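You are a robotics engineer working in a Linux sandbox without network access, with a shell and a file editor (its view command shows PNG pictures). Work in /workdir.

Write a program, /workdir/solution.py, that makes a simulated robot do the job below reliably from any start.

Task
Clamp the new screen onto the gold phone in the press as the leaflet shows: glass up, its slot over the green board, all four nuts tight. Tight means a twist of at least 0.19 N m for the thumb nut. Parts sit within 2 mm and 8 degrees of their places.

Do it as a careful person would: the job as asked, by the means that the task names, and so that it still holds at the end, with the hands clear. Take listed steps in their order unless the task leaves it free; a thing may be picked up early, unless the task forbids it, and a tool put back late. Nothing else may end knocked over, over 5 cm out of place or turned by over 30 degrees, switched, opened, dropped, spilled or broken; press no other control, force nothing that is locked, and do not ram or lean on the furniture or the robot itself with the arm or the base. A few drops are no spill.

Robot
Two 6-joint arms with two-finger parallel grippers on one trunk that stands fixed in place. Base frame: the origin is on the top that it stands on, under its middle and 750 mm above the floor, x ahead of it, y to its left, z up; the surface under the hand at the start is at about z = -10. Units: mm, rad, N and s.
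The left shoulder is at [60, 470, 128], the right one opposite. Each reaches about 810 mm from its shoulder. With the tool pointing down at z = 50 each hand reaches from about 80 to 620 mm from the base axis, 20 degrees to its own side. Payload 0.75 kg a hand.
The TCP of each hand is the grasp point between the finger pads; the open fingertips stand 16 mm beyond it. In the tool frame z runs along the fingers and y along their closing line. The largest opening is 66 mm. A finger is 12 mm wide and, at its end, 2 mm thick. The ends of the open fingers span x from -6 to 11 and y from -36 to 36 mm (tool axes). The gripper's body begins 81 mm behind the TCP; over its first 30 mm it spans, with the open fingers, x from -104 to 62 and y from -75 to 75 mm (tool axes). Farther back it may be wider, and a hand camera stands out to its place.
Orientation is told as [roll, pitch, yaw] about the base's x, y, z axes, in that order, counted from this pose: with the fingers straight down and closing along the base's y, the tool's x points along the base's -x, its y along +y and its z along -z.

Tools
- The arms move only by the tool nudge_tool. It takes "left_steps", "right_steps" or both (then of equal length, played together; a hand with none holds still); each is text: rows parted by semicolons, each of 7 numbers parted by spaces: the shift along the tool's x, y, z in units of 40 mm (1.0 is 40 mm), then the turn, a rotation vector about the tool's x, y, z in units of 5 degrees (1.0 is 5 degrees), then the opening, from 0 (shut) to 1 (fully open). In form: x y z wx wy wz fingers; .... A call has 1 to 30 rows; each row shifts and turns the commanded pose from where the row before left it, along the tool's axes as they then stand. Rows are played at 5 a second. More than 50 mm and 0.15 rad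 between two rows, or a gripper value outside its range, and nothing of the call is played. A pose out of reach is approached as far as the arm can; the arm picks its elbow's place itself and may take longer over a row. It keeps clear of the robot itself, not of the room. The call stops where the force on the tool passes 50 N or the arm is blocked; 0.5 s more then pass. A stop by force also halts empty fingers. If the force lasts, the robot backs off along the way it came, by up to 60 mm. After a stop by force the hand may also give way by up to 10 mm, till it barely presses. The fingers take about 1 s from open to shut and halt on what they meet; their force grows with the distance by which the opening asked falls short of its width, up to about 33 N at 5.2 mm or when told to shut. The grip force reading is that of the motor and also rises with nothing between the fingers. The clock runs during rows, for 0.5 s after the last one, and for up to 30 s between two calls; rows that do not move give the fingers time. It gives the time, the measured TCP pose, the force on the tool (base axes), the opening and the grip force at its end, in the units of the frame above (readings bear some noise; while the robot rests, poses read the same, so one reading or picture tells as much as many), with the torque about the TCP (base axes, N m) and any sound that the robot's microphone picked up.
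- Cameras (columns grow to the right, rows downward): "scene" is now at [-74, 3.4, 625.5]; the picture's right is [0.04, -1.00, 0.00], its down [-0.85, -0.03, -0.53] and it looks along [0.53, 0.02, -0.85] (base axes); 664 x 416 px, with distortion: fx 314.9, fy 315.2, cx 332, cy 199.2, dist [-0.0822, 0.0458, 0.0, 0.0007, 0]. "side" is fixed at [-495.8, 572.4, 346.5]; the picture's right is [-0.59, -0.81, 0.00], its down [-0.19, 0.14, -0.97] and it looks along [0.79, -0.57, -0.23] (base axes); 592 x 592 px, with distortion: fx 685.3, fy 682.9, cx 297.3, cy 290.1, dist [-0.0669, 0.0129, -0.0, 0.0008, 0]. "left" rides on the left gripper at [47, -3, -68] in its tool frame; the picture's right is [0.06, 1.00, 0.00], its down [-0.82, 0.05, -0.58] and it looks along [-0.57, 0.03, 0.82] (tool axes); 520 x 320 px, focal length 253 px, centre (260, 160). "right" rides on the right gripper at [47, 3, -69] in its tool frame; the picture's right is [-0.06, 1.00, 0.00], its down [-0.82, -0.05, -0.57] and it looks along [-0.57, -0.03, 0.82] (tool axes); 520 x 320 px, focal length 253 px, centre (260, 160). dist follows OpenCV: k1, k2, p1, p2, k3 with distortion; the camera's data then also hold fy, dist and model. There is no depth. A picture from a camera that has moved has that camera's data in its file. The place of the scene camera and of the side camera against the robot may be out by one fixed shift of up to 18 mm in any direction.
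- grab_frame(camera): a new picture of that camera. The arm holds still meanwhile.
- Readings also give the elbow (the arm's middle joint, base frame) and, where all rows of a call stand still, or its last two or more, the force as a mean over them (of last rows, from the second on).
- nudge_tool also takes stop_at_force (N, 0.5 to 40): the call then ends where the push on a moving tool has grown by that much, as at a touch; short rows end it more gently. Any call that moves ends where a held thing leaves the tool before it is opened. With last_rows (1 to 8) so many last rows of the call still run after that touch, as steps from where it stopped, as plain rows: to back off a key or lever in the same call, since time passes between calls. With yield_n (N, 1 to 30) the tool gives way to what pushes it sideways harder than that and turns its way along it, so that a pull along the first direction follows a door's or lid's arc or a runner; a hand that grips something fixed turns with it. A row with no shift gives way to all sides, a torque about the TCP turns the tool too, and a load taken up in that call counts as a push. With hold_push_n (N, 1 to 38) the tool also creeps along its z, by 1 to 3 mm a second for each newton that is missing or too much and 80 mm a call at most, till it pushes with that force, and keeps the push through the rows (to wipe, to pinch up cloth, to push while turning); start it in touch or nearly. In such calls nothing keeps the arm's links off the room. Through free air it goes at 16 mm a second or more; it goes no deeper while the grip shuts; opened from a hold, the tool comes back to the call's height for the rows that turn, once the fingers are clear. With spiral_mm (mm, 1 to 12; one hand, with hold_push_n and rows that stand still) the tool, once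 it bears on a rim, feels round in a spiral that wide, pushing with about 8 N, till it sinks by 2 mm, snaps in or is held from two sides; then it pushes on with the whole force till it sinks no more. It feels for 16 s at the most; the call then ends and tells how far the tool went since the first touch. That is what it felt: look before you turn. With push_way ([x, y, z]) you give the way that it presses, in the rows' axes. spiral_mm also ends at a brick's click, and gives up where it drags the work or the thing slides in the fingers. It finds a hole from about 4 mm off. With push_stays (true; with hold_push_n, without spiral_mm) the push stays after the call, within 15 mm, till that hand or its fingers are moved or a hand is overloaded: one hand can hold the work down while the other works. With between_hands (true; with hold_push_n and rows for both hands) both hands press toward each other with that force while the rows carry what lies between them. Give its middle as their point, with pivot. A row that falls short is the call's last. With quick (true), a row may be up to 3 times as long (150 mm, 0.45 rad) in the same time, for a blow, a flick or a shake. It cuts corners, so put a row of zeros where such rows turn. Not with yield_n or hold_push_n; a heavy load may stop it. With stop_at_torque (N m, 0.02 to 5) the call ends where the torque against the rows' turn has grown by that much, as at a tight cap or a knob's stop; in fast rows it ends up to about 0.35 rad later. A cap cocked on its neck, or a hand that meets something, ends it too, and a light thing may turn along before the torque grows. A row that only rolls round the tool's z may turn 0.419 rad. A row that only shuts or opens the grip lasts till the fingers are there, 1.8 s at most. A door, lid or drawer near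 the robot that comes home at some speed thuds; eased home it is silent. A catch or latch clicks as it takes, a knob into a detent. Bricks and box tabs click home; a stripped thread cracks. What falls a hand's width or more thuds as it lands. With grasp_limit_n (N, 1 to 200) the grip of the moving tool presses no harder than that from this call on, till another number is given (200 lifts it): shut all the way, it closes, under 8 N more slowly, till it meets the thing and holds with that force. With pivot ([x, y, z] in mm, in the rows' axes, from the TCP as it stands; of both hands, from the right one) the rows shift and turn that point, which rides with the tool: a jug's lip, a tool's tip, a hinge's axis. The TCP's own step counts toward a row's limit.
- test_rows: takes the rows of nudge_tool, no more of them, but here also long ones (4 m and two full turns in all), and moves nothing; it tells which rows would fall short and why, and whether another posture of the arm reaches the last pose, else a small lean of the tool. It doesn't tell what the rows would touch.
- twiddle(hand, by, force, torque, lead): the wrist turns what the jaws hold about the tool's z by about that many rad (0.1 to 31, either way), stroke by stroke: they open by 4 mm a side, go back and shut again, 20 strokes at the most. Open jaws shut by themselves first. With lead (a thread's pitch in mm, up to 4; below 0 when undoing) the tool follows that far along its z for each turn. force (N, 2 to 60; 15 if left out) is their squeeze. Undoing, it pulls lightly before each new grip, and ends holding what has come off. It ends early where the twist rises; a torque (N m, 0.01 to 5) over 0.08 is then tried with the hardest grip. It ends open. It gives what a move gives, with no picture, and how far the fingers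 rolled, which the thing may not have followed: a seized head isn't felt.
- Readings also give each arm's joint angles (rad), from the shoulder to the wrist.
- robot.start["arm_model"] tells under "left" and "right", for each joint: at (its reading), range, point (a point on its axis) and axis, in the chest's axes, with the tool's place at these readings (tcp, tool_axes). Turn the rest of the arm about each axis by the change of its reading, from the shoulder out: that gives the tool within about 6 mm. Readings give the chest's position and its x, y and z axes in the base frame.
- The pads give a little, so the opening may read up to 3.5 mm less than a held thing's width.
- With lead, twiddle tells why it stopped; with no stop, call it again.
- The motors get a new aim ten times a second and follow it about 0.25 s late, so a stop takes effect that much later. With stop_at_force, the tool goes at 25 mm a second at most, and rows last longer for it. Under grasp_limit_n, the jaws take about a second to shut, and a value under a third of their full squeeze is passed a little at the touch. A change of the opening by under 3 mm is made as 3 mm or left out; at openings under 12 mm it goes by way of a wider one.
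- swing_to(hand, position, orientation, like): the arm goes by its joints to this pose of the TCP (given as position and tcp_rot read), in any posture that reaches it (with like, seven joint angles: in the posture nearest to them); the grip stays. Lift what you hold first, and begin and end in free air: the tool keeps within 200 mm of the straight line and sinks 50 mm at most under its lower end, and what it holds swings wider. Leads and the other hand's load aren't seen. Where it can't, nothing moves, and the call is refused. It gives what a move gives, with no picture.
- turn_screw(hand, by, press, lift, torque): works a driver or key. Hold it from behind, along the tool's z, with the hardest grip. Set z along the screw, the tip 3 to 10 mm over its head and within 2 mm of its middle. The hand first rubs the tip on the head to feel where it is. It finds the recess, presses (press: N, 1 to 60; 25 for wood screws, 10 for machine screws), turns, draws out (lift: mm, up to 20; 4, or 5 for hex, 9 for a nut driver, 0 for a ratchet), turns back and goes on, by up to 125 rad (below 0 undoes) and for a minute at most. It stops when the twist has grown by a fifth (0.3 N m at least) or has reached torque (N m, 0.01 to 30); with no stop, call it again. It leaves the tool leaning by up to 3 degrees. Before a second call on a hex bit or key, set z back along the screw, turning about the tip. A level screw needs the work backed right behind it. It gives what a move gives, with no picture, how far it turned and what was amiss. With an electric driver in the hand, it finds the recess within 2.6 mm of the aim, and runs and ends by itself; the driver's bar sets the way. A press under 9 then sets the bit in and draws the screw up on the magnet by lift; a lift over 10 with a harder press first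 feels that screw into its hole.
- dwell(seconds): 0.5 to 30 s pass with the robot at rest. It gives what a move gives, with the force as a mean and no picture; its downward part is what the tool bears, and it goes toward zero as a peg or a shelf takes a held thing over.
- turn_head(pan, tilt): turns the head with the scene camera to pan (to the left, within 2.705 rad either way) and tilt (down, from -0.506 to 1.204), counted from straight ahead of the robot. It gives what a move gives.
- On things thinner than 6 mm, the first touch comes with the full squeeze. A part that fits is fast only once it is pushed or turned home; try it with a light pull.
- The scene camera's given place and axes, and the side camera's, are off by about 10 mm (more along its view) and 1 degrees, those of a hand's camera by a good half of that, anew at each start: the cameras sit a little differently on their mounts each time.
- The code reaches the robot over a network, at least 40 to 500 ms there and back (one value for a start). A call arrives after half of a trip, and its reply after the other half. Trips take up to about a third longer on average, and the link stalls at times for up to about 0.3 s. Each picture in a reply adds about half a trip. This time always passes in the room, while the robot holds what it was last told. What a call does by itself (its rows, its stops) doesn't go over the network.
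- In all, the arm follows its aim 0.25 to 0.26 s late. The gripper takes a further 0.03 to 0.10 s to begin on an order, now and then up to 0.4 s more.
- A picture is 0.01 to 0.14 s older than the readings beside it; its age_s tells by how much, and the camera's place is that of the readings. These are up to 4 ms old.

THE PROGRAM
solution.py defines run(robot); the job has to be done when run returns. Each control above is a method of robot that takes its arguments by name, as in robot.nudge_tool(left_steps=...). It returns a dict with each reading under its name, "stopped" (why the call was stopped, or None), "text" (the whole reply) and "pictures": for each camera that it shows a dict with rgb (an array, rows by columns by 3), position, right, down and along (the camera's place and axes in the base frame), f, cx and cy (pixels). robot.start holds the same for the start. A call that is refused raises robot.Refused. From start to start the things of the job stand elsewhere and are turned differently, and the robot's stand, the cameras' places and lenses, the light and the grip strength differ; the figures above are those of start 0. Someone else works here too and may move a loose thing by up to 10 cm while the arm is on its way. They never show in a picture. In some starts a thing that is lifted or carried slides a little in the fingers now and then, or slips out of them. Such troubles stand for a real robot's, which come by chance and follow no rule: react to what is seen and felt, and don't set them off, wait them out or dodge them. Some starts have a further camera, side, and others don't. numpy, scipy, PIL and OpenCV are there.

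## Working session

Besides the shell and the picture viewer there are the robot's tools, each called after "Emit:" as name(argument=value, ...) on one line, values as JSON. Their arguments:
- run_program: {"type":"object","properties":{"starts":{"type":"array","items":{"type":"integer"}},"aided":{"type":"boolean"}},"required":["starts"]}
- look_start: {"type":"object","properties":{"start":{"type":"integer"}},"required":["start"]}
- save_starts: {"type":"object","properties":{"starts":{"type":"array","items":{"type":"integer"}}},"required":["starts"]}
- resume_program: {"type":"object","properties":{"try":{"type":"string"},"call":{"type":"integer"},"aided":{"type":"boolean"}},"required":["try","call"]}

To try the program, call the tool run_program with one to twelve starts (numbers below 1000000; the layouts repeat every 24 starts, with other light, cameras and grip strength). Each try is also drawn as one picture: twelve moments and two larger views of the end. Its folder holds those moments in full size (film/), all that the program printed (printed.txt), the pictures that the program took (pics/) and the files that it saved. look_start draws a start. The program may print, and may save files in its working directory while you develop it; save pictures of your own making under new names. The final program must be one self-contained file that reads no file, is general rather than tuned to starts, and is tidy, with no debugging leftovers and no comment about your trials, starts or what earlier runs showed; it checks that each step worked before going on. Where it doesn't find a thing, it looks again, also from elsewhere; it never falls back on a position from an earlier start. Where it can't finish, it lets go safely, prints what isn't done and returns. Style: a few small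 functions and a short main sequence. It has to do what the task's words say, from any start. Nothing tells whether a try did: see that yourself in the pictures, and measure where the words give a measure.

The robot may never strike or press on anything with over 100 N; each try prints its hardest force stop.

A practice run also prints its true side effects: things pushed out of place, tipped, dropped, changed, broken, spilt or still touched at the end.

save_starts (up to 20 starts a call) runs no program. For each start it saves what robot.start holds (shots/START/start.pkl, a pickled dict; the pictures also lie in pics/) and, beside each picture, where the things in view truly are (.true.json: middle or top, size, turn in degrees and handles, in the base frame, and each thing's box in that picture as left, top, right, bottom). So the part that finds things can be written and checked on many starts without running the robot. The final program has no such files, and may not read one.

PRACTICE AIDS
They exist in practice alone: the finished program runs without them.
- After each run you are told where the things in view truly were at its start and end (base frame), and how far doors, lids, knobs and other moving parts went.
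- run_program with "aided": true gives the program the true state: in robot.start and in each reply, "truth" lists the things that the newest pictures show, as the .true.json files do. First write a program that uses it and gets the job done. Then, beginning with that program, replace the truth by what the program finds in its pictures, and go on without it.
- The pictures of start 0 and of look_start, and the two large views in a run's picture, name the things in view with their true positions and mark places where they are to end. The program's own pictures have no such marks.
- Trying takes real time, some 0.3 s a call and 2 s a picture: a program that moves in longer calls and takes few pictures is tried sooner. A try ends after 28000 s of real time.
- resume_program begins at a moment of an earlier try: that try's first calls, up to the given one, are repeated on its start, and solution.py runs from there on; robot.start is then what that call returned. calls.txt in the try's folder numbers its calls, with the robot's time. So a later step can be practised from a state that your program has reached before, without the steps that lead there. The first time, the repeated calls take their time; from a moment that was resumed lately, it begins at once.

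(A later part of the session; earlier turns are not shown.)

```bash
cd /workdir && cat src/c_calib.py src/d_world.py
```

```text
# ---------------------------------------------------------------- calibration

PRESS_VIEWS = [(185, 80, 0), (135, 90, 0), (125, 50, 1.2), (140, 130, 0.9), (230, 170, 0),
               (140, 130, -0.9), (125, 50, -1.2), (125, 25, 0)]
CLEAR = 135


def park(arm, table):
    arm.travel(level((300, 400 * arm.side, table + 190)), table + CLEAR)


def measure_mount(arm):
    """Finds where the camera sits from the fingers' outline in its pictures."""
    shifts = np.mgrid[-18:19:1.5, -18:19:1.5, -24:25:3].reshape(3, -1).T
    fits = []
    for opening in (30, 48, FULL_OPENING):
        arm.grip(opening)
        view = View(arm.snap(), arm.mount)
        fingers = lambda eye: finger_edges(arm.width)
        guess = view.match(fingers, view.eye, shifts, np.zeros(len(shifts)), 1)[0][0]
        frame, share, _ = view.fit(fingers, guess, spread(3, 3, 3, 0.004, 0.004, 0.004), 1.5, arm.mount)
        if share > 0.7:
            fits.append(twist(inv(frame)))
    if not fits:
        raise Trouble("the %s camera does not show the fingers clearly" % arm.name)
    shift = np.median(fits, axis=0)
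    arm.mount = pose(shift[:3], shift[3:]) @ arm.mount


class Calibration:
    """Fits the joints' zeros, the cameras' mounts, the press's pose and the kit's scale to sightings."""

    def __init__(self, arms, press):
        self.arms, self.mounts, self.sightings = arms, [arm.mount for arm in arms], []
        self.prior = np.r_[np.zeros(24), press[:3, 3], bearing(press[:, 0]), 1]
        self.leeway = np.r_[np.tile([0.04] * 6 + [0.5] * 3 + [0.004] * 3, 2), 20, 20, 6, 0.05, 0.06]
        self.state = self.prior
        self.take(self.state)

    def take(self, state):
        for arm, mount, values in zip(self.arms, self.mounts, state[:24].reshape(2, 12)):
            arm.offsets, arm.mount = values[:6], mount @ pose(values[6:9], values[9:])
        self.press, self.scale = level(state[24:27], state[27]), state[28]

    def errors(self, state):
        """Where each sighting puts the press, as a twist from where it is taken to be."""
        self.take(state)
        return np.array([twist(inv(self.press) @ arm.forward(joints + arm.offsets)[0] @ arm.mount
                               @ sized(seen, self.scale)) for arm, joints, seen in self.sightings])

    def add(self, arm, view):
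        scale, doubt = self.scale, spread(10, 10, 10, 0.04, 0.04, 0.04)
        frame, share, _ = view.fit(scaled("press", scale), self.press, doubt, 9)
        if share < 0.7:
            frame, scale = sight_press(view, self.press[2, 3])
        if frame[:3, 0] @ self.press[:3, 0] < 0:
            frame = frame @ level((0, 0, 0), pi)
        seen = inv(view.camera) @ view.fit(scaled("press", scale), frame, 4 * doubt, 2)[0]
        self.sightings.append((arm, arm.joints, sized(seen, 1 / scale)))
        self.state = least_squares(self.misfit, self.state, x_scale=self.leeway, max_nfev=8).x
        self.take(self.state)

    def circle(self, arm):
        """Looks at the press from all the sides that an arm reaches; gives the number of sightings."""
        for height, back, swing in PRESS_VIEWS:
            target = arm.viewpoint(self.press[:3, 3], height, back, swing)
            if arm.reaches(target):
                arm.move(target)
                with suppress(Trouble):
                    self.add(arm, arm.look())
        park(arm, self.press[2, 3])
        return sum(sighting[0] is arm for sighting in self.sightings)

    def misfit(self, state):
        errors = self.errors(state) / (0.3, 0.3, 0.5, 0.003, 0.003, 0.002)
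        return np.r_[errors.ravel(), (state - self.prior) / self.leeway]


def scene_view(robot, pan=0.0, tilt=1.0):
    robot.turn_head(pan=pan, tilt=tilt)
    picture = robot.grab_frame(camera="scene")["pictures"]["scene"]
    return View(picture, camera_of(picture))


def calibrate(robot, arms):
    """Sights the press with both hands' cameras, again if the sightings do not agree."""
    for pan in (0, -0.3, 0.3):
        with suppress(Trouble):
            view = scene_view(robot, pan)
            frame = sight_press(view, -5)[0]
            way = frame[:3, 3] - view.eye
            fit = Calibration(arms, level(view.eye + way * (-5 - view.eye[2]) / way[2], bearing(frame[:, 0])))
            if min(fit.circle(arm) for arm in arms) >= 4 and abs(fit.errors(fit.state)[:, :3]).max() < 2:
                return fit
            fit.take(fit.prior)
    raise Trouble("the press was not found")


# ---------------------------------------------------------------- the bench

SEATS = {"peg": [level((x, y, DECK - 9)) for x, y in HOLES],
         **{part: [level((0, 0, DECK + height))] for part, height in STACK.items()},
         "bar": [level((x, 0, DECK + 28.6), pi / 2) for x in (31, -31)],
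         "washer": [level((x, y, DECK + 38.8)) for x, y in STUDS],
         "nut": [level((x, y, DECK + 53)) for x, y in STUDS]}
COUNTS = {"phone": 1, "screen": 1, "pad": 1, "bar": 2, "tray": 1, "plate": 1, "nut": 4, "peg": 6, "washer": 4}
LEAST = {"peg": 0.7, "toppled peg": 0.25}
SWEEP = {"right": [(390, -430, 0), (190, -570, -0.6), (230, -450, 0), (390, -250, 0), (230, -250, 0),
                   (30, -200, -0.4), (60, -200, 1.5), (110, -50, 0), (250, -50, 0), (390, -50, 0)],
         "left": [(390, 310, 0), (230, 310, 0), (70, 300, -0.3), (60, 250, -1.5), (110, 130, 0),
                  (250, 130, 0), (390, 130, 0)]}


class Thing:
    """A thing's pose, and the doubt about it."""

    def __init__(self, kind, scale, frame):
        self.kind, self.scale, self.frame, self.quality, self.surveyed = kind, scale, frame, 1, False
        self.part, self.shape, self.body = kind.split()[-1], scaled(kind, scale), body(kind) * scale
        self.forget()

    def forget(self):
        self.frame = level(self.frame[:3, 3], 0 if self.kind in ROUNDS else bearing(self.frame[:, 0]))
        height, slant = {"peg": (4, 0.003), "toppled peg": (2.5, 0.08)}.get(self.kind, (1.5, 0.003))
        self.doubt = spread(4, 4, height, 0.003, slant, 0.06)

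    def refit(self, view, slop):
        """Moves the pose to where a view shows the thing, if it does; gives the share of edges met."""
        doubt = self.doubt + spread(0.3, 0.3, 0.3, 0.002, 0.002, 0.003)
        frame, share, doubt = view.fit(self.shape, self.frame, doubt, slop)
        if share < 0.55:
            return 0
        self.frame, self.doubt = frame, doubt
        return share

    def rate(self, view, slop):
        """Refits the thing, and tells how well the view bears it out."""
        return self.refit(view, slop) * contrast(view, self.shape, self.frame)

    def shown(self, view):
        return (view.read(view.free, view.pixels(self.points())) > 0.99).mean()

    def points(self):
        return apply(self.frame, self.body)

    def upright(self):
        """The pose of the part itself, which is the thing's own unless it has toppled."""
        return self.frame if self.kind == self.part else self.frame @ sized(TOPPLED, self.scale)

    def solid(self, margin=0):
        low, high = (self.body.min(0) - margin) * (1, 1, 0), self.body.max(0) + margin
        return solid(self.frame, low, high, high[0] if self.kind in ROUNDS else 0)

    def overlaps(self, other):
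        """Whether two sightings claim the same place; a peg may well be on top of a washer."""
        if {self.part, other.part} == {"peg", "washer"}:
            return False
        middle = np.array([(*self.frame[:2, 3], other.frame[2, 3])])
        return gaps(middle, [other.solid()])[0] < (10 if self.part == other.part == "peg" else 4)


def solid(frame, low, high, rounding=0.0):
    """An obstacle: a box between two corners in a frame, its upright edges rounded."""
    half = np.subtract(high, low) / 2 - (rounding, rounding, 0)
    return inv(frame @ pose(np.add(low, high) / 2)), half, rounding


def post(frame, x, y, radius, height):
    return solid(frame, (x - radius, y - radius, 0), (x + radius, y + radius, height), radius)


def gaps(points, solids):
    """How near a cloud of points comes to each of these obstacles."""
    frames, halves, roundings = (np.array(column) for column in zip(*solids))
    x, y, z = np.moveaxis(abs(frames[:, :3, :3] @ points.T + frames[:, :3, 3:]) - halves[..., None], 1, 0)
    return np.maximum(np.hypot(np.maximum(x, 0), np.maximum(y, 0)) - roundings[:, None], z).min(1)


class Bench:
    """The robot, and what it knows of the press and of the loose things around it."""

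    def __init__(self, robot):
        self.robot, self.arms = robot, [Arm(robot, "right"), Arm(robot, "left")]
        for arm in self.arms:
            park(arm, -5)
            measure_mount(arm)
        fit = calibrate(robot, self.arms)
        self.scale, self.table, self.press = fit.scale, fit.press[2, 3], Thing("press", fit.scale, fit.press)
        self.active = self.holder = self.load = None
        self.seen, self.fitted, self.cradle, self.doubted, self.tight = [], [], [], [], []
        self.setbacks = self.play = 0
        self.press.shape = self.assembly
        self.leaflet, self.corner = self.find_leaflet(), self.find_corner(self.arms[0])

    def find_leaflet(self):
        view = scene_view(self.robot)
        frame = view.fit(self.press.shape, self.press.frame,
                         spread(10, 10, 14, 0.015, 0.015, 0.015), 25, view.camera)[0]
        view.camera = self.press.frame @ inv(frame) @ view.camera
        for guess in likely_poses(view, "leaflet", self.scale, self.floor, 12, 3):
            leaflet = Thing("leaflet", self.scale, guess)
            if leaflet.refit(view, 12):
                return leaflet
        raise Trouble("the leaflet is not in view")

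    def find_corner(self, arm):
        """The table's far right corner, where two walls meet."""
        arm.move(level((300, -380, self.table + 230), -0.5))
        view, shape = arm.look(), scaled("corner", 1)
        x, y, yaws = block(range(560, 900, 12), range(-950, -450, 12), np.linspace(-0.3, 0.3, 25)).T
        guess = view.match(shape, np.array([0, 0, 2000]), np.c_[x, y, self.floor(x, y)], yaws, 12)[0][0]
        return view.fit(shape, guess, spread(10, 10, 0.1, 0.001, 0.001, 0.05), 15)[0]

    def assembly(self, eye):
        """The edges that an eye in the press's frame sees of it, and of the bars and washers on it."""
        rows = scaled("press", self.scale)(eye)
        for thing in (Thing(kind, self.scale, seat) for kind, seat in self.fitted):
            rows = rows[~hidden(rows[:, :3], thing.points(), eye)]
            if thing.kind in ("bar", "washer"):
                colour, count = (RED, 50) if thing.kind == "bar" else (YELLOW, 14)
                rows = np.vstack([rows, edges(silhouette(thing.points(), eye), colour, count)])
        return rows

    def see_press(self, view):
        """Takes the press's pose from a view, if it shows it near where it was."""
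        return self.press.refit(view, 5)

    def follow_press(self, view):
        """Takes the press's pose from a view after a hand has worked on it."""
        self.press.forget()
        self.press.refit(view, 12)

    def find_press(self):
        """Looks for the press from above, in case it has been moved; gives the view that shows it."""
        old = self.press.frame
        arm = min((arm for arm in self.arms if not (self.load and self.load.arm is arm)),
                  key=lambda arm: norm(arm.outward(old)))
        shifts = block(range(-130, 131, 5), range(-130, 131, 5), np.linspace(-0.8, 0.8, 27))
        places, yaws = old[:3, 3] + shifts * (1, 1, 0), bearing(old[:, 0]) + shifts[:, 2]
        self.use(arm)
        arm.opening = FULL_OPENING
        for swing in (0, 0.8, -0.8):
            arm.travel(arm.viewpoint(old[:3, 3], 200, 50, swing), self.table + CLEAR)
            view = arm.look()
            guesses = [old, *distinct(view.match(self.assembly, apply(inv(old), view.eye), places, yaws, 4), 4)]
            self.press.forget()
            frames = [view.fit(self.assembly, guess, self.press.doubt, 5)[0] for guess in guesses]
            self.press.frame = max(frames, key=lambda frame: contrast(view, self.assembly, frame))
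            if self.see_press(view) > 0.6:
                return view
        self.press.frame = old
        raise Trouble("the press was not found again")

    def seated(self, view, part, seat):
        """Whether a view shows a part on this seat of the press."""
        thing = Thing(part, self.scale, self.press.frame @ seat)
        thing.doubt[2, 2] = 0.1 if part == "peg" else 2
        return thing.refit(view, 5) and norm((thing.frame - self.press.frame @ seat)[:3, 3]) < 4

    def present(self, view, part, seat):
        """Whether a seat has its peg or nut. Of one that was put there, the colour of its top is proof enough."""
        top = ring(0, 0, 34, 3.5) if part == "peg" else ring(0, 0, 13, 9)
        top = apply(self.press.frame @ seat, self.scale * top)
        taller = self.studs() + [thing.points() for thing in self.placed() if thing.kind in ("bar", "washer", "nut")]
        shown = view.read(view.without(taller * (part == "peg")).free, view.pixels(top)) > 0.99
        gold = view.read(view.log, view.pixels(top)) @ GOLD
        likely = shown.sum() < 8 or (np.median(gold[shown]) > 0.25) == (part == "peg")
        return self.seated(view, part, seat) or self.taken(part, seat) and likely and not self.missing("phone")

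    def take_stock(self, part):
        """Looks at the press anew: where it is, which pegs or nuts it has, and what lies on and around it."""
        view = self.find_press()
        seats = [seat for kind, seat in self.fitted if kind == part] + self.vacant(part)
        found = [(part, seat) for seat in seats if self.present(view, part, seat)]
        self.fitted = sorted(found + [entry for entry in self.fitted if entry[0] != part],
                             key=lambda entry: entry[1][2, 3])
        self.update(view)

    def use(self, arm):
        """Clears the table's middle of the other arm."""
        if self.active not in (None, arm):
            park(self.active, self.table)
        self.active = arm

    def placed(self):
        return [Thing(kind, self.scale, self.press.frame @ seat) for kind, seat in self.fitted]

    def taken(self, part, seat):
        return any(kind == part and apart(seat, other) < 1 for kind, other in self.fitted)

    def vacant(self, part):
        seats = (sized(seat, self.scale) for seat in SEATS[part])
        return [seat for seat in seats if not self.taken(part, seat)]

    def missing(self, part):
        return COUNTS[part] - sum(kind == part for kind, _ in self.fitted)

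    def loose(self, wanted=None):
        """The best sightings that agree with each other and with the number of parts in the kit."""
        chosen = []
        for part in COUNTS:
            rivals = [thing for thing in self.seen if thing.part == part]
            room = len(chosen) + self.missing(part)
            for thing in sorted(rivals, key=lambda rival: -rival.quality):
                if len(chosen) < room and not any(map(thing.overlaps, chosen)):
                    chosen.append(thing)
        return [thing for thing in chosen if wanted in (None, thing.part)]

    def studs(self):
        """The studs' upper ends, which stand taller than the pegs."""
        return [apply(self.press.frame, self.scale * np.vstack([ring(x, y, z, 4) for z in (DECK + 27, STUD_TOP)]))
                for x, y in STUDS]

    def own_body(self):
        """The robot's mast and the feet of its arms."""
        table = level((0, 0, self.table))
        found = [post(table, 0, 0, 64, 15), post(table, 0, 0, 50, 105), post(table, 0, 0, 32, 600)]
        for y in (-470, 470):
            found += [solid(np.eye(4), (-167, y - 110, -30), (167, y + 110, 0)),
                      post(np.eye(4), 60, y, 100, 18), post(np.eye(4), 60, y, 70, 160)]
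        return found

    def fixtures(self):
        size = self.scale
        walls = [solid(self.corner, (-900, -300, 0), (0, 20, 700)), solid(self.corner, (-15, 0, 0), (300, 1500, 700))]
        leaflet = solid(self.leaflet.frame @ SLOPE, (0, -222 * size, -150), (330, 222 * size, 3))
        studs = [post(self.press.frame, x * size, y * size, 4.3, STUD_TOP * size) for x, y in STUDS]
        return [leaflet, self.press.solid(), *studs, *walls, *self.own_body(), *map(Thing.solid, self.cradle)]

    def room(self, points):
        return gaps(points, self.fixtures()).min()

    def solids(self, without=None):
        """All obstacles. A nut that only rests on its stud gets a wide berth."""
        placed = [thing.solid(6 * (thing.kind == "nut")) for thing in self.placed()
                  if thing.kind not in STACK or self.missing("peg")]
        return self.fixtures() + placed + [thing.solid() for thing in self.loose() if thing is not without]

    def floor(self, x, y):
        """The height of the table, the screen's cradle, the press or its stack at these places."""
        heights = np.full(x.shape, self.table)
        for thing in [*self.cradle, self.press] + [thing for thing in self.placed() if thing.kind in STACK]:
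            local = apply(inv(thing.frame), np.stack([x, y, heights], -1))
            heights[(abs(local) < thing.body.max(0))[..., :2].all(-1)] = thing.points()[:, 2].max()
        return heights

    def merit(self, view, thing):
        """How far to trust a sighting. Much looks like a toppled peg from aside, or on other ground than wood."""
        quality = thing.rate(view, 5 if thing.kind in SLABS else 2)
        if thing.kind == "toppled peg":
            warmth = view.log @ (1, 0, -1, 0)
            around = view.read(warmth, view.pixels(apply(thing.frame, oblong(50, 28, 0, 14))))
            on_wood = np.mean(around > np.percentile(warmth[view.free > 0], 75) - 0.3)
            quality -= 0.25 * (1 - on_wood) * (not thing.overlaps(self.press))
            quality -= 0.25 * apart(thing.frame, view.camera) / view.eye[2]
        return quality * (self.room(thing.points().mean(0)[None]) > 0)

    def sightings(self, view, kind):
        lift = SLABS["cradle"][2] * (kind == "screen" and not self.cradle)
        taken = [thing for thing in self.placed() if thing.kind in kind]
        guesses = likely_poses(view, kind, self.scale, lambda x, y: self.floor(x, y) + lift,
                               *((5, 3) if kind in SLABS else (2, 8)))
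        if kind == "toppled peg":
            guesses += [guess @ level((1, 0, 0), pi) for guess in guesses]
        for thing in (Thing(kind, self.scale, guess) for guess in guesses):
            quality = self.merit(view, thing)
            if quality > LEAST.get(kind, 0.35) and not any(map(thing.overlaps, taken)):
                thing.quality = quality - 0.1 * sum(old.kind == kind and thing.overlaps(old) for old in self.doubted)
                yield thing

    def update(self, view):
        """Takes in what a view shows of the loose things, and drops those that are gone."""
        self.leaflet.forget()
        self.leaflet.refit(view, 15)
        view = view.without([self.leaflet.points(), *self.studs()])
        for kind in [part for part in COUNTS if self.missing(part)] + ["toppled peg"] * bool(self.missing("peg")):
            fresh = list(self.sightings(view, kind))
            for thing in [thing for thing in self.seen if thing.kind == kind]:
                again = max((new for new in fresh if apart(thing.frame, new.frame) < 12),
                            key=lambda new: new.quality, default=None)
                fresh = [new for new in fresh if apart(thing.frame, new.frame) >= 12]
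                plain = thing.shown(view) > 0.9 and apart(thing.frame, view.camera) < 0.7 * view.eye[2]
                if again and again.quality > thing.quality - 0.1:
                    thing.frame, thing.doubt, thing.quality = again.frame, again.doubt, again.quality
                elif plain and not again and Thing(kind, self.scale, thing.frame).rate(view, 4) < 0.3:
                    self.seen.remove(thing)
            self.seen += fresh

    def doubt(self, thing):
        """Drops a sighting that led nowhere; others at its place count for less from now on."""
        self.seen = [other for other in self.seen if other is not thing]
        self.doubted.append(thing)

    def take(self, thing):
        """Notes that a thing has left its place; the screen leaves its cradle there."""
        self.seen = [other for other in self.seen if not other.overlaps(thing)]
        if thing.kind == "screen" and not self.cradle:
            self.cradle = [Thing("cradle", self.scale, at_height(thing.frame, self.table))]

    def survey(self):
        """Looks over the whole table, from those stations that are clear of the walls."""
        self.seen = []
        for arm in self.arms:
            self.use(arm)
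            arm.grip(FULL_OPENING)
            for x, y, yaw in SWEEP[arm.name]:
                station = arm.within_reach(level((x, y, self.table + 210), yaw) @ pose(turn=(0, 0.15, 0)))
                if self.room(apply(station, GRIPPER)) > 5:
                    arm.travel(station, self.table + CLEAR)
                    self.update(arm.look())
        for thing in self.loose():
            thing.surveyed = True

    def find(self, part):
        """The loose parts of a kind. A poor sighting counts only if the whole table offers no better one."""
        if not self.loose(part) or any(thing.quality < 0.7 and not thing.surveyed for thing in self.loose(part)):
            self.survey()
        if not self.loose(part):
            raise Trouble("no loose %s is in view" % part)
        return self.loose(part)
```

```bash
cd /workdir && cat src/e_plan.py src/f_act.py
```

```text
# ---------------------------------------------------------------- choosing how to move a part

WIDTHS = {"peg": 11.6, "washer": 20, "nut": 26, **{kind: size[1] for kind, size in SLABS.items()}}
PITCHES = [0, -0.15, -0.3, 0.3, -0.45, 0.45, -0.6, 0.6, -0.72, 0.72]
OVER_PEGS, OVER_STUDS = 45, 82
Move = namedtuple("Move", "cost arm thing style pick goals")


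def hand_cloud(opening):
    fingers = [finger_corners(opening, side, up) for side in (1, -1) for up in range(0, 66, 8)]
    middles = [(corners[:2] + corners[:1:-1]) / 2 for corners in fingers]
    return np.vstack([GRIPPER, *fingers, *middles])


def opening_for(thing):
    return min(WIDTHS[thing.part] * thing.scale + 12, FULL_OPENING)


def variants(part, frame):
    """The poses in which a part looks as it does in this one."""
    count = 24 if part in ROUNDS else 1 if part == "screen" else 2
    return [frame @ level((0, 0, 0), 2 * pi * index / count) for index in range(count)]


def grasps(bench, thing, pitch, shift):
    """The hand's poses at which it takes a thing with its fingers so pitched, and so far off the middle."""
    heights = {"peg": 17 * thing.scale, "toppled peg": 3 - 4 * abs(pitch), "screen": -1.5, "pad": 1,
               "plate": 2, "bar": 3.5, "washer": -1}
    height = max(heights.get(thing.kind, 0), bench.table - thing.frame[2, 3] - 0.5) + 6 * abs(np.sin(pitch))
    middle = thing.frame @ pose((4 if thing.kind == "toppled peg" else shift, 0, height))
    tilt = pose(turn=(0, pitch, 0)) @ pose((2.5 + 3 * np.tan(pitch) * (thing.kind != "peg"), 0, 0))
    return [frame @ tilt for frame in variants("peg" if thing.kind in ROUNDS else "slab", middle)]


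def ranked(bench, arm, hands, opening, solids, height):
    """Yields the cost and pose of those hand poses that are clear and in reach, the easiest first."""
    cloud, costed = hand_cloud(opening), []
    for hand in hands:
        over = raised(hand, max(bench.table + height - hand[2, 3], 10))
        span = max(norm(arm.outward(hand)), norm(arm.outward(over)))
        if span < SPAN:
            points = apply(hand, cloud)
            room = np.r_[gaps(points, solids), points[:len(GRIPPER), 2].min() - bench.table]
            roll = wrapped(bearing(np.cross(hand[:3, 1], (0, 0, 1))) - bearing(arm.outward(hand)))
            cost = 8 * np.exp(-room / 3).sum() + 0.25 * abs(roll) + max(0, span - 555) / 20
            cost += 3 * np.arccos(np.clip(hand[2, 2], -1, 1)) + 1.5 * (gaps(arm.sight_line(hand), solids).min() < 5)
            cost += 2 * np.random.random() * (bench.setbacks > 1)  # what keeps failing is tried another way
            costed += [(cost, hand, over)] * int(room.min() > 0.5)
    for cost, hand, over in sorted(costed, key=lambda entry: entry[0]):
        near = gaps(apply(hand, cloud), bench.own_body()).min() < 50
        if arm.reaches(hand) and arm.reaches(over) and (not near or arm.allowed(over, raised(hand, -2))):
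            yield cost, hand


def ways_to_put(bench, arm, thing, grip, goals):
    solids = bench.solids(without=thing)
    return ranked(bench, arm, [goal @ inv(grip) for goal in goals], opening_for(thing), solids, OVER_STUDS)


def best_move(bench, things, goals):
    """The easiest way to take one of these things to one of these poses with a single grasp."""
    best = Move(np.inf, *[None] * 5)
    for shift, pitch, arm, thing in product((0, 35, -35), PITCHES, bench.arms, things):
        if 3 * abs(pitch) + abs(shift) / 5 < best.cost and (thing.kind in SLABS or not shift):
            hands, solids = grasps(bench, thing, pitch, shift), bench.solids(without=thing)
            picks = ranked(bench, arm, hands, opening_for(thing), solids, OVER_PEGS)
            for cost, pick in islice(picks, 1 if thing.kind in ROUNDS else 2):
                cost += abs(shift) / 5 + 0.3 * (arm is not bench.active) + 4 * (1 - thing.quality)
                grip = inv(pick) @ thing.upright()
                cost += 4 * max(0, -grip[0, 2]) * (thing.part == "peg")  # leaning to the camera, it hides its pin
                if cost < best.cost:
                    cost += next(ways_to_put(bench, arm, thing, grip, goals), [np.inf])[0]
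                if cost < best.cost:
                    best = Move(cost, arm, thing, (pitch, shift), pick, goals)
    return best


def free_spots(bench, kind):
    """Yields a part at empty places of the table, those nearest to the press first."""
    solids = bench.solids()
    places = sorted(block(range(130, 480, 35), range(-350, 280, 35), bench.table),
                    key=lambda place: norm(place - bench.press.frame[:3, 3]))
    for place, yaw in product(places, [0] if kind in ROUNDS else np.arange(8) * pi / 4):
        spot = Thing(kind, bench.scale, level(place, yaw))
        if gaps(np.vstack([spot.points(), (spot.points() + place) / 2]), solids).min() > 28:
            yield spot


def next_move(bench, things, goals):
    """A move to the goal, or else to a place on the table from which the goal is easier to reach."""
    for group in ([thing for thing in things if thing.kind == "toppled peg"], things):
        best = best_move(bench, group, goals)
        if best.cost < 12:
            return best
    alike = [thing for thing in things if thing.kind == things[0].kind]
    for spot in islice(free_spots(bench, alike[0].kind), 40):
        onward = best_move(bench, [spot], goals).cost
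        if onward < 12:
            move = best_move(bench, alike, variants(spot.part, spot.upright()))
            if move.cost + onward + 2 < best.cost:
                return move
    if best.arm is None:
        bench.doubt(things[-1])
        raise Trouble("no grasp takes a %s to its place" % things[0].part)
    return best


# ---------------------------------------------------------------- handling parts

CARRY = 110
DRIFT = 0.6  # a hand that is pushed down strays away from its shoulder
SQUEEZE = {"screen": 12, "pad": 10, "phone": 20}


def above(bench, arm, frame):
    """The nearest pose over this one at which the hand and its load clear the low things."""
    cloud = GRIPPER if bench.load is None else np.vstack([GRIPPER, bench.load.points()])
    lowest = min(frame[2, 3], apply(frame, cloud)[:, 2].min())
    return arm.within_reach(raised(frame, max(0, bench.table + CARRY - lowest)))


def carry(bench, arm, target):
    """Takes the hand to a place above a pose, over the low things and round the tall ones."""
    bench.use(arm)
    cloud = np.vstack([hand_cloud(arm.width)] + ([bench.load.points()] if bench.load else []))
    ends = [above(bench, arm, frame) for frame in (arm.hand, target)]
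    round_about = [arm.within_reach(level((260, end[1, 3], end[2, 3]), bearing(end[:, 0]))) for end in ends]

    def room(way):
        path, solids = [arm.posture(way[0])], bench.fixtures()
        with suppress(Trouble):
            for frame in way[1:]:
                path += arm.route(path[-1], frame, 35)
            return min(gaps(apply(arm.forward(joints + arm.offsets)[0], cloud), solids).min() for joints in path)
        return -np.inf

    arm.move(*max([ends, [ends[0], *round_about, ends[1]]], key=lambda way: min(room(way), 12) - len(way)))


def aim(arm, point, place, tolerance):
    """Brings a point of the hand's frame over a place.

    The arm never comes to rest twice at quite the same spot, so each further miss counts for less.
    """
    count = 1
    for _ in range(5):
        miss = (place - apply(arm.hand, point))[:2]
        if norm(miss) < tolerance * count:
            break
        if norm(miss) > 4:
            arm.move(pose((*miss, 0)) @ arm.hand)
        else:
            arm.trim(point, miss / count)
            count += 1


class Load:
    """A part in a hand."""

    def __init__(self, bench, arm, thing, grip):
        self.bench, self.arm, self.thing, self.part, self.grip = bench, arm, thing, thing.part, grip
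        self.slide = spread(2, 0.3, {"pad": 0.1, "washer": 0.3}.get(self.part, 1), 0.005, 0.02, 0.005)
        self.doubt = self.slide / (4 if self.part == "peg" else 1)

    @property
    def frame(self):
        return self.arm.hand @ self.grip

    def points(self):
        return apply(self.grip, body(self.part) * self.thing.scale)

    def fit(self, view, doubt, slop, swivel=0.0):
        """Fits the part's outline near its last place; the rubber pad is narrower in the grip."""
        hand, kind = self.arm.hand, self.part
        guess = hand @ pose(turn=(0, swivel, 0)) @ self.grip
        return max((view.fit(scaled(kind, self.thing.scale * np.array([1, width, 1])), guess, doubt, slop, hand)
                    for width in ((0.97, 0.985, 0.955, 1) if kind == "pad" else (1,))), key=lambda fit: fit[1])

    def follow(self, view):
        """Follows the part where it has slid or swivelled in the fingers."""
        fits = [self.fit(view, self.doubt, 2 * self.doubt[0, 0] ** 0.5)]
        if fits[0][1] < 0.85:
            fits += [self.fit(view, self.slide, 4), self.fit(view, 9 * self.slide, 12)]
        if fits[0][1] < 0.5 and self.part == "peg":
            fits += [self.fit(view, spread(2, 0.3, 2, 0.005, 0.15, 0.005), 3, swivel)
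                     for swivel in (0.3, -0.3, 0.6, -0.6, 0.9, -0.9)]
        frame, share, doubt = max(fits, key=lambda fit: fit[1] + 0.15 * (fit is fits[0]))
        if share > (0.85 if self.part == "peg" and frame is not fits[0][0] else 0.6):
            self.grip, self.doubt = inv(self.arm.hand) @ frame, doubt + self.slide / 25

    def look(self):
        """Checks on the part, unless a stud hides it; gives the view past it."""
        view = self.arm.look()
        if not holds(self.arm, self.thing):
            raise Trouble("the %s is not in the hand" % self.part)
        if self.bench.room(self.arm.sight_line(self.arm.hand)) > 4:
            self.follow(view)
        return view.without([apply(self.arm.hand, self.points())])


def holds(arm, thing):
    return abs(arm.width + 1.5 - WIDTHS[thing.part] * thing.scale) < 4


def pick(bench, move):
    """Takes a thing up, if it still lies as the move has it; tells whether it did."""
    arm, thing, axis = move.arm, move.thing, move.thing.upright()[:3, 2]

    def target():
        return min(grasps(bench, thing, *move.style), key=lambda hand: norm((hand - move.pick)[:3, :3]))

    arm.opening = FULL_OPENING
    behind = above(bench, arm, move.pick @ pose((-35 * (thing.part in SLABS), 0, 0)))
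    carry(bench, arm, behind if bench.room(apply(behind, hand_cloud(FULL_OPENING))) > 12 else move.pick)
    bench.update(arm.look())
    shift, turn = norm(twist(inv(move.pick) @ target()).reshape(2, 3), axis=1)
    if thing not in bench.loose() or shift > 10 or turn > 0.3 or axis @ thing.upright()[:3, 2] < 0:
        return False
    arm.grip(opening_for(thing))
    top = thing.points()[:, 2].max() + 6
    arm.move(above(bench, arm, target()), at_height(target(), max(bench.table + OVER_PEGS, top + 25)))
    arm.move(at_height(target(), top))
    if thing.rate(arm.look(), 4) < 0.3:
        bench.doubt(thing)
        raise Trouble("the %s is not under the hand" % thing.part)
    aim(arm, PADS, apply(target(), PADS), 0.7 if thing.part in STACK else 1.5)
    arm.push(at_height(arm.hand, target()[2, 3] - 1))
    if not lower(arm, target()[2, 3] + 2) or not thing.refit(arm.look(), 3):
        raise Trouble("the fingers do not get round the %s" % thing.part)
    aim(arm, PADS, apply(target(), PADS), 1.5)
    grip = inv(target()) @ thing.upright()
    grip[[0, 2], 3] = (inv(arm.hand) @ thing.upright())[[0, 2], 3]
    arm.grip(0, grasp_limit_n=SQUEEZE.get(thing.part, 200))
    if arm.width > WIDTHS[thing.part] * thing.scale + 1:  # fingertips that bear on the table can stall
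        arm.ease()
        arm.grip(0)
    bench.take(thing)
    bench.load = Load(bench, arm, thing, grip)
    arm.move(raised(arm.hand, 25))
    bench.load.look()
    return True


def lower(arm, height):
    """Lowers the hand to a height with a gentle push; tells whether it got there."""
    start = arm.hand
    for beyond in (2.5, 4.5, 6.5):
        if arm.hand[2, 3] > height:
            arm.push(at_height(start, height - beyond))
        if arm.support > 8 or arm.stopped:
            break
    return arm.hand[2, 3] <= height


def release(bench):
    """Lets a part settle in a slack grip before the fingers open."""
    load, bench.load = bench.load, None
    load.arm.grip(0, grasp_limit_n=3)
    load.arm.grip(opening_for(load.thing))
    load.arm.move(raised(load.arm.hand, max(bench.table + OVER_STUDS + 4 - load.arm.hand[2, 3], 35)))
    load.arm.grip(FULL_OPENING)


def confirm(bench, part, seat):
    """Makes sure that a part lies on its seat, with further looks from above if need be."""
    arm, place = bench.active, apply(bench.press.frame, seat[:3, 3])
    bench.fitted.append((part, seat))
    for swing in (None, 0, 0.9, -0.9):
        if swing is not None:
            arm.travel(arm.viewpoint(place, 125, 40, swing), bench.table + CARRY + 5)
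        view = arm.look()
        bench.see_press(view)
        if bench.seated(view, part, seat):
            return
    bench.fitted.pop()
    raise Trouble("the %s does not lie on its seat" % part)


def approach(bench, target, height):
    """Brings the load to this height over its seat; tells whether the press was seen on the way."""
    load, arm = bench.load, bench.load.arm
    carry(bench, arm, target())
    bench.press.forget()
    seen = bench.see_press(load.look())
    if seen or load.part != "peg":
        arm.move(raised(target(), max(height + 14, bench.table + OVER_STUDS - 5 - target()[2, 3])))
        arm.move(raised(target(), height))
        seen = bench.see_press(load.look()) or seen
    return seen


def fit_in(bench, seats):
    """Puts the part in the hand onto one of these seats, which are given in the press's frame."""
    load, arm, part = bench.load, bench.load.arm, bench.load.part
    planned = next(ways_to_put(bench, arm, load.thing, load.grip, bench.press.frame @ seats), None)
    if planned is None:
        raise Trouble("the %s lies too far off in the hand" % part)
    seat = min(seats, key=lambda seat: norm(bench.press.frame @ seat @ inv(load.grip) - planned[1]))

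    def target():
        return bench.press.frame @ seat @ inv(load.grip)

    depth = (DECK if part == "peg" else DECK + 27 if part in STACK else STUD_TOP) * bench.scale - seat[2, 3]
    if not approach(bench, target, depth + 4):
        bench.find_press()
        if not approach(bench, target, depth + 4) and part == "peg":
            raise Trouble("the press is not where it was")
    for search in (0, 0, 1.2, -1.2, 2.2, -2.2):
        short = apply(level((0, 0, 0), bearing(arm.outward(target()))), (-DRIFT, 0, 0))
        place = (bench.press.frame @ seat)[:3, 3] + short + search * arm.hand[:3, 0]
        aim(arm, load.grip[:3, 3], place, 0.35 if part == "peg" else 0.5)
        last = -0.7 if part in ROUNDS else 2 + max(0, load.grip[2, 3])  # fingertips under a slab land on the stack
        for height in np.linspace(depth - 1.2, last, int(depth // 15) + 2):
            if not lower(arm, target()[2, 3] + height):
                break
        if part == "peg":
            load.look()
        off = inv(bench.press.frame @ seat) @ load.frame
        if off[2, 2] < 0.97:
            raise Trouble("the %s has turned in the fingers" % part)
        if off[2, 3] < max(3.5, depth - 9) and norm(off[:2, 3]) < 4:
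            release(bench)
            return confirm(bench, part, seat)
        arm.move(raised(arm.hand, 12))
        arm.move(raised(target(), depth + 4))
        bench.see_press(load.look())
    raise Trouble("the %s does not go in" % part)


def set_down(bench, goals):
    """Puts the part in the hand on the table at one of these poses, if it can."""
    load, arm = bench.load, bench.load.arm
    for _, target in ways_to_put(bench, arm, load.thing, load.grip, goals):
        carry(bench, arm, target)
        arm.move(raised(target, 15))
        lower(arm, target[2, 3])
        release(bench)
        bench.update(arm.look())
        return True
    return False
```

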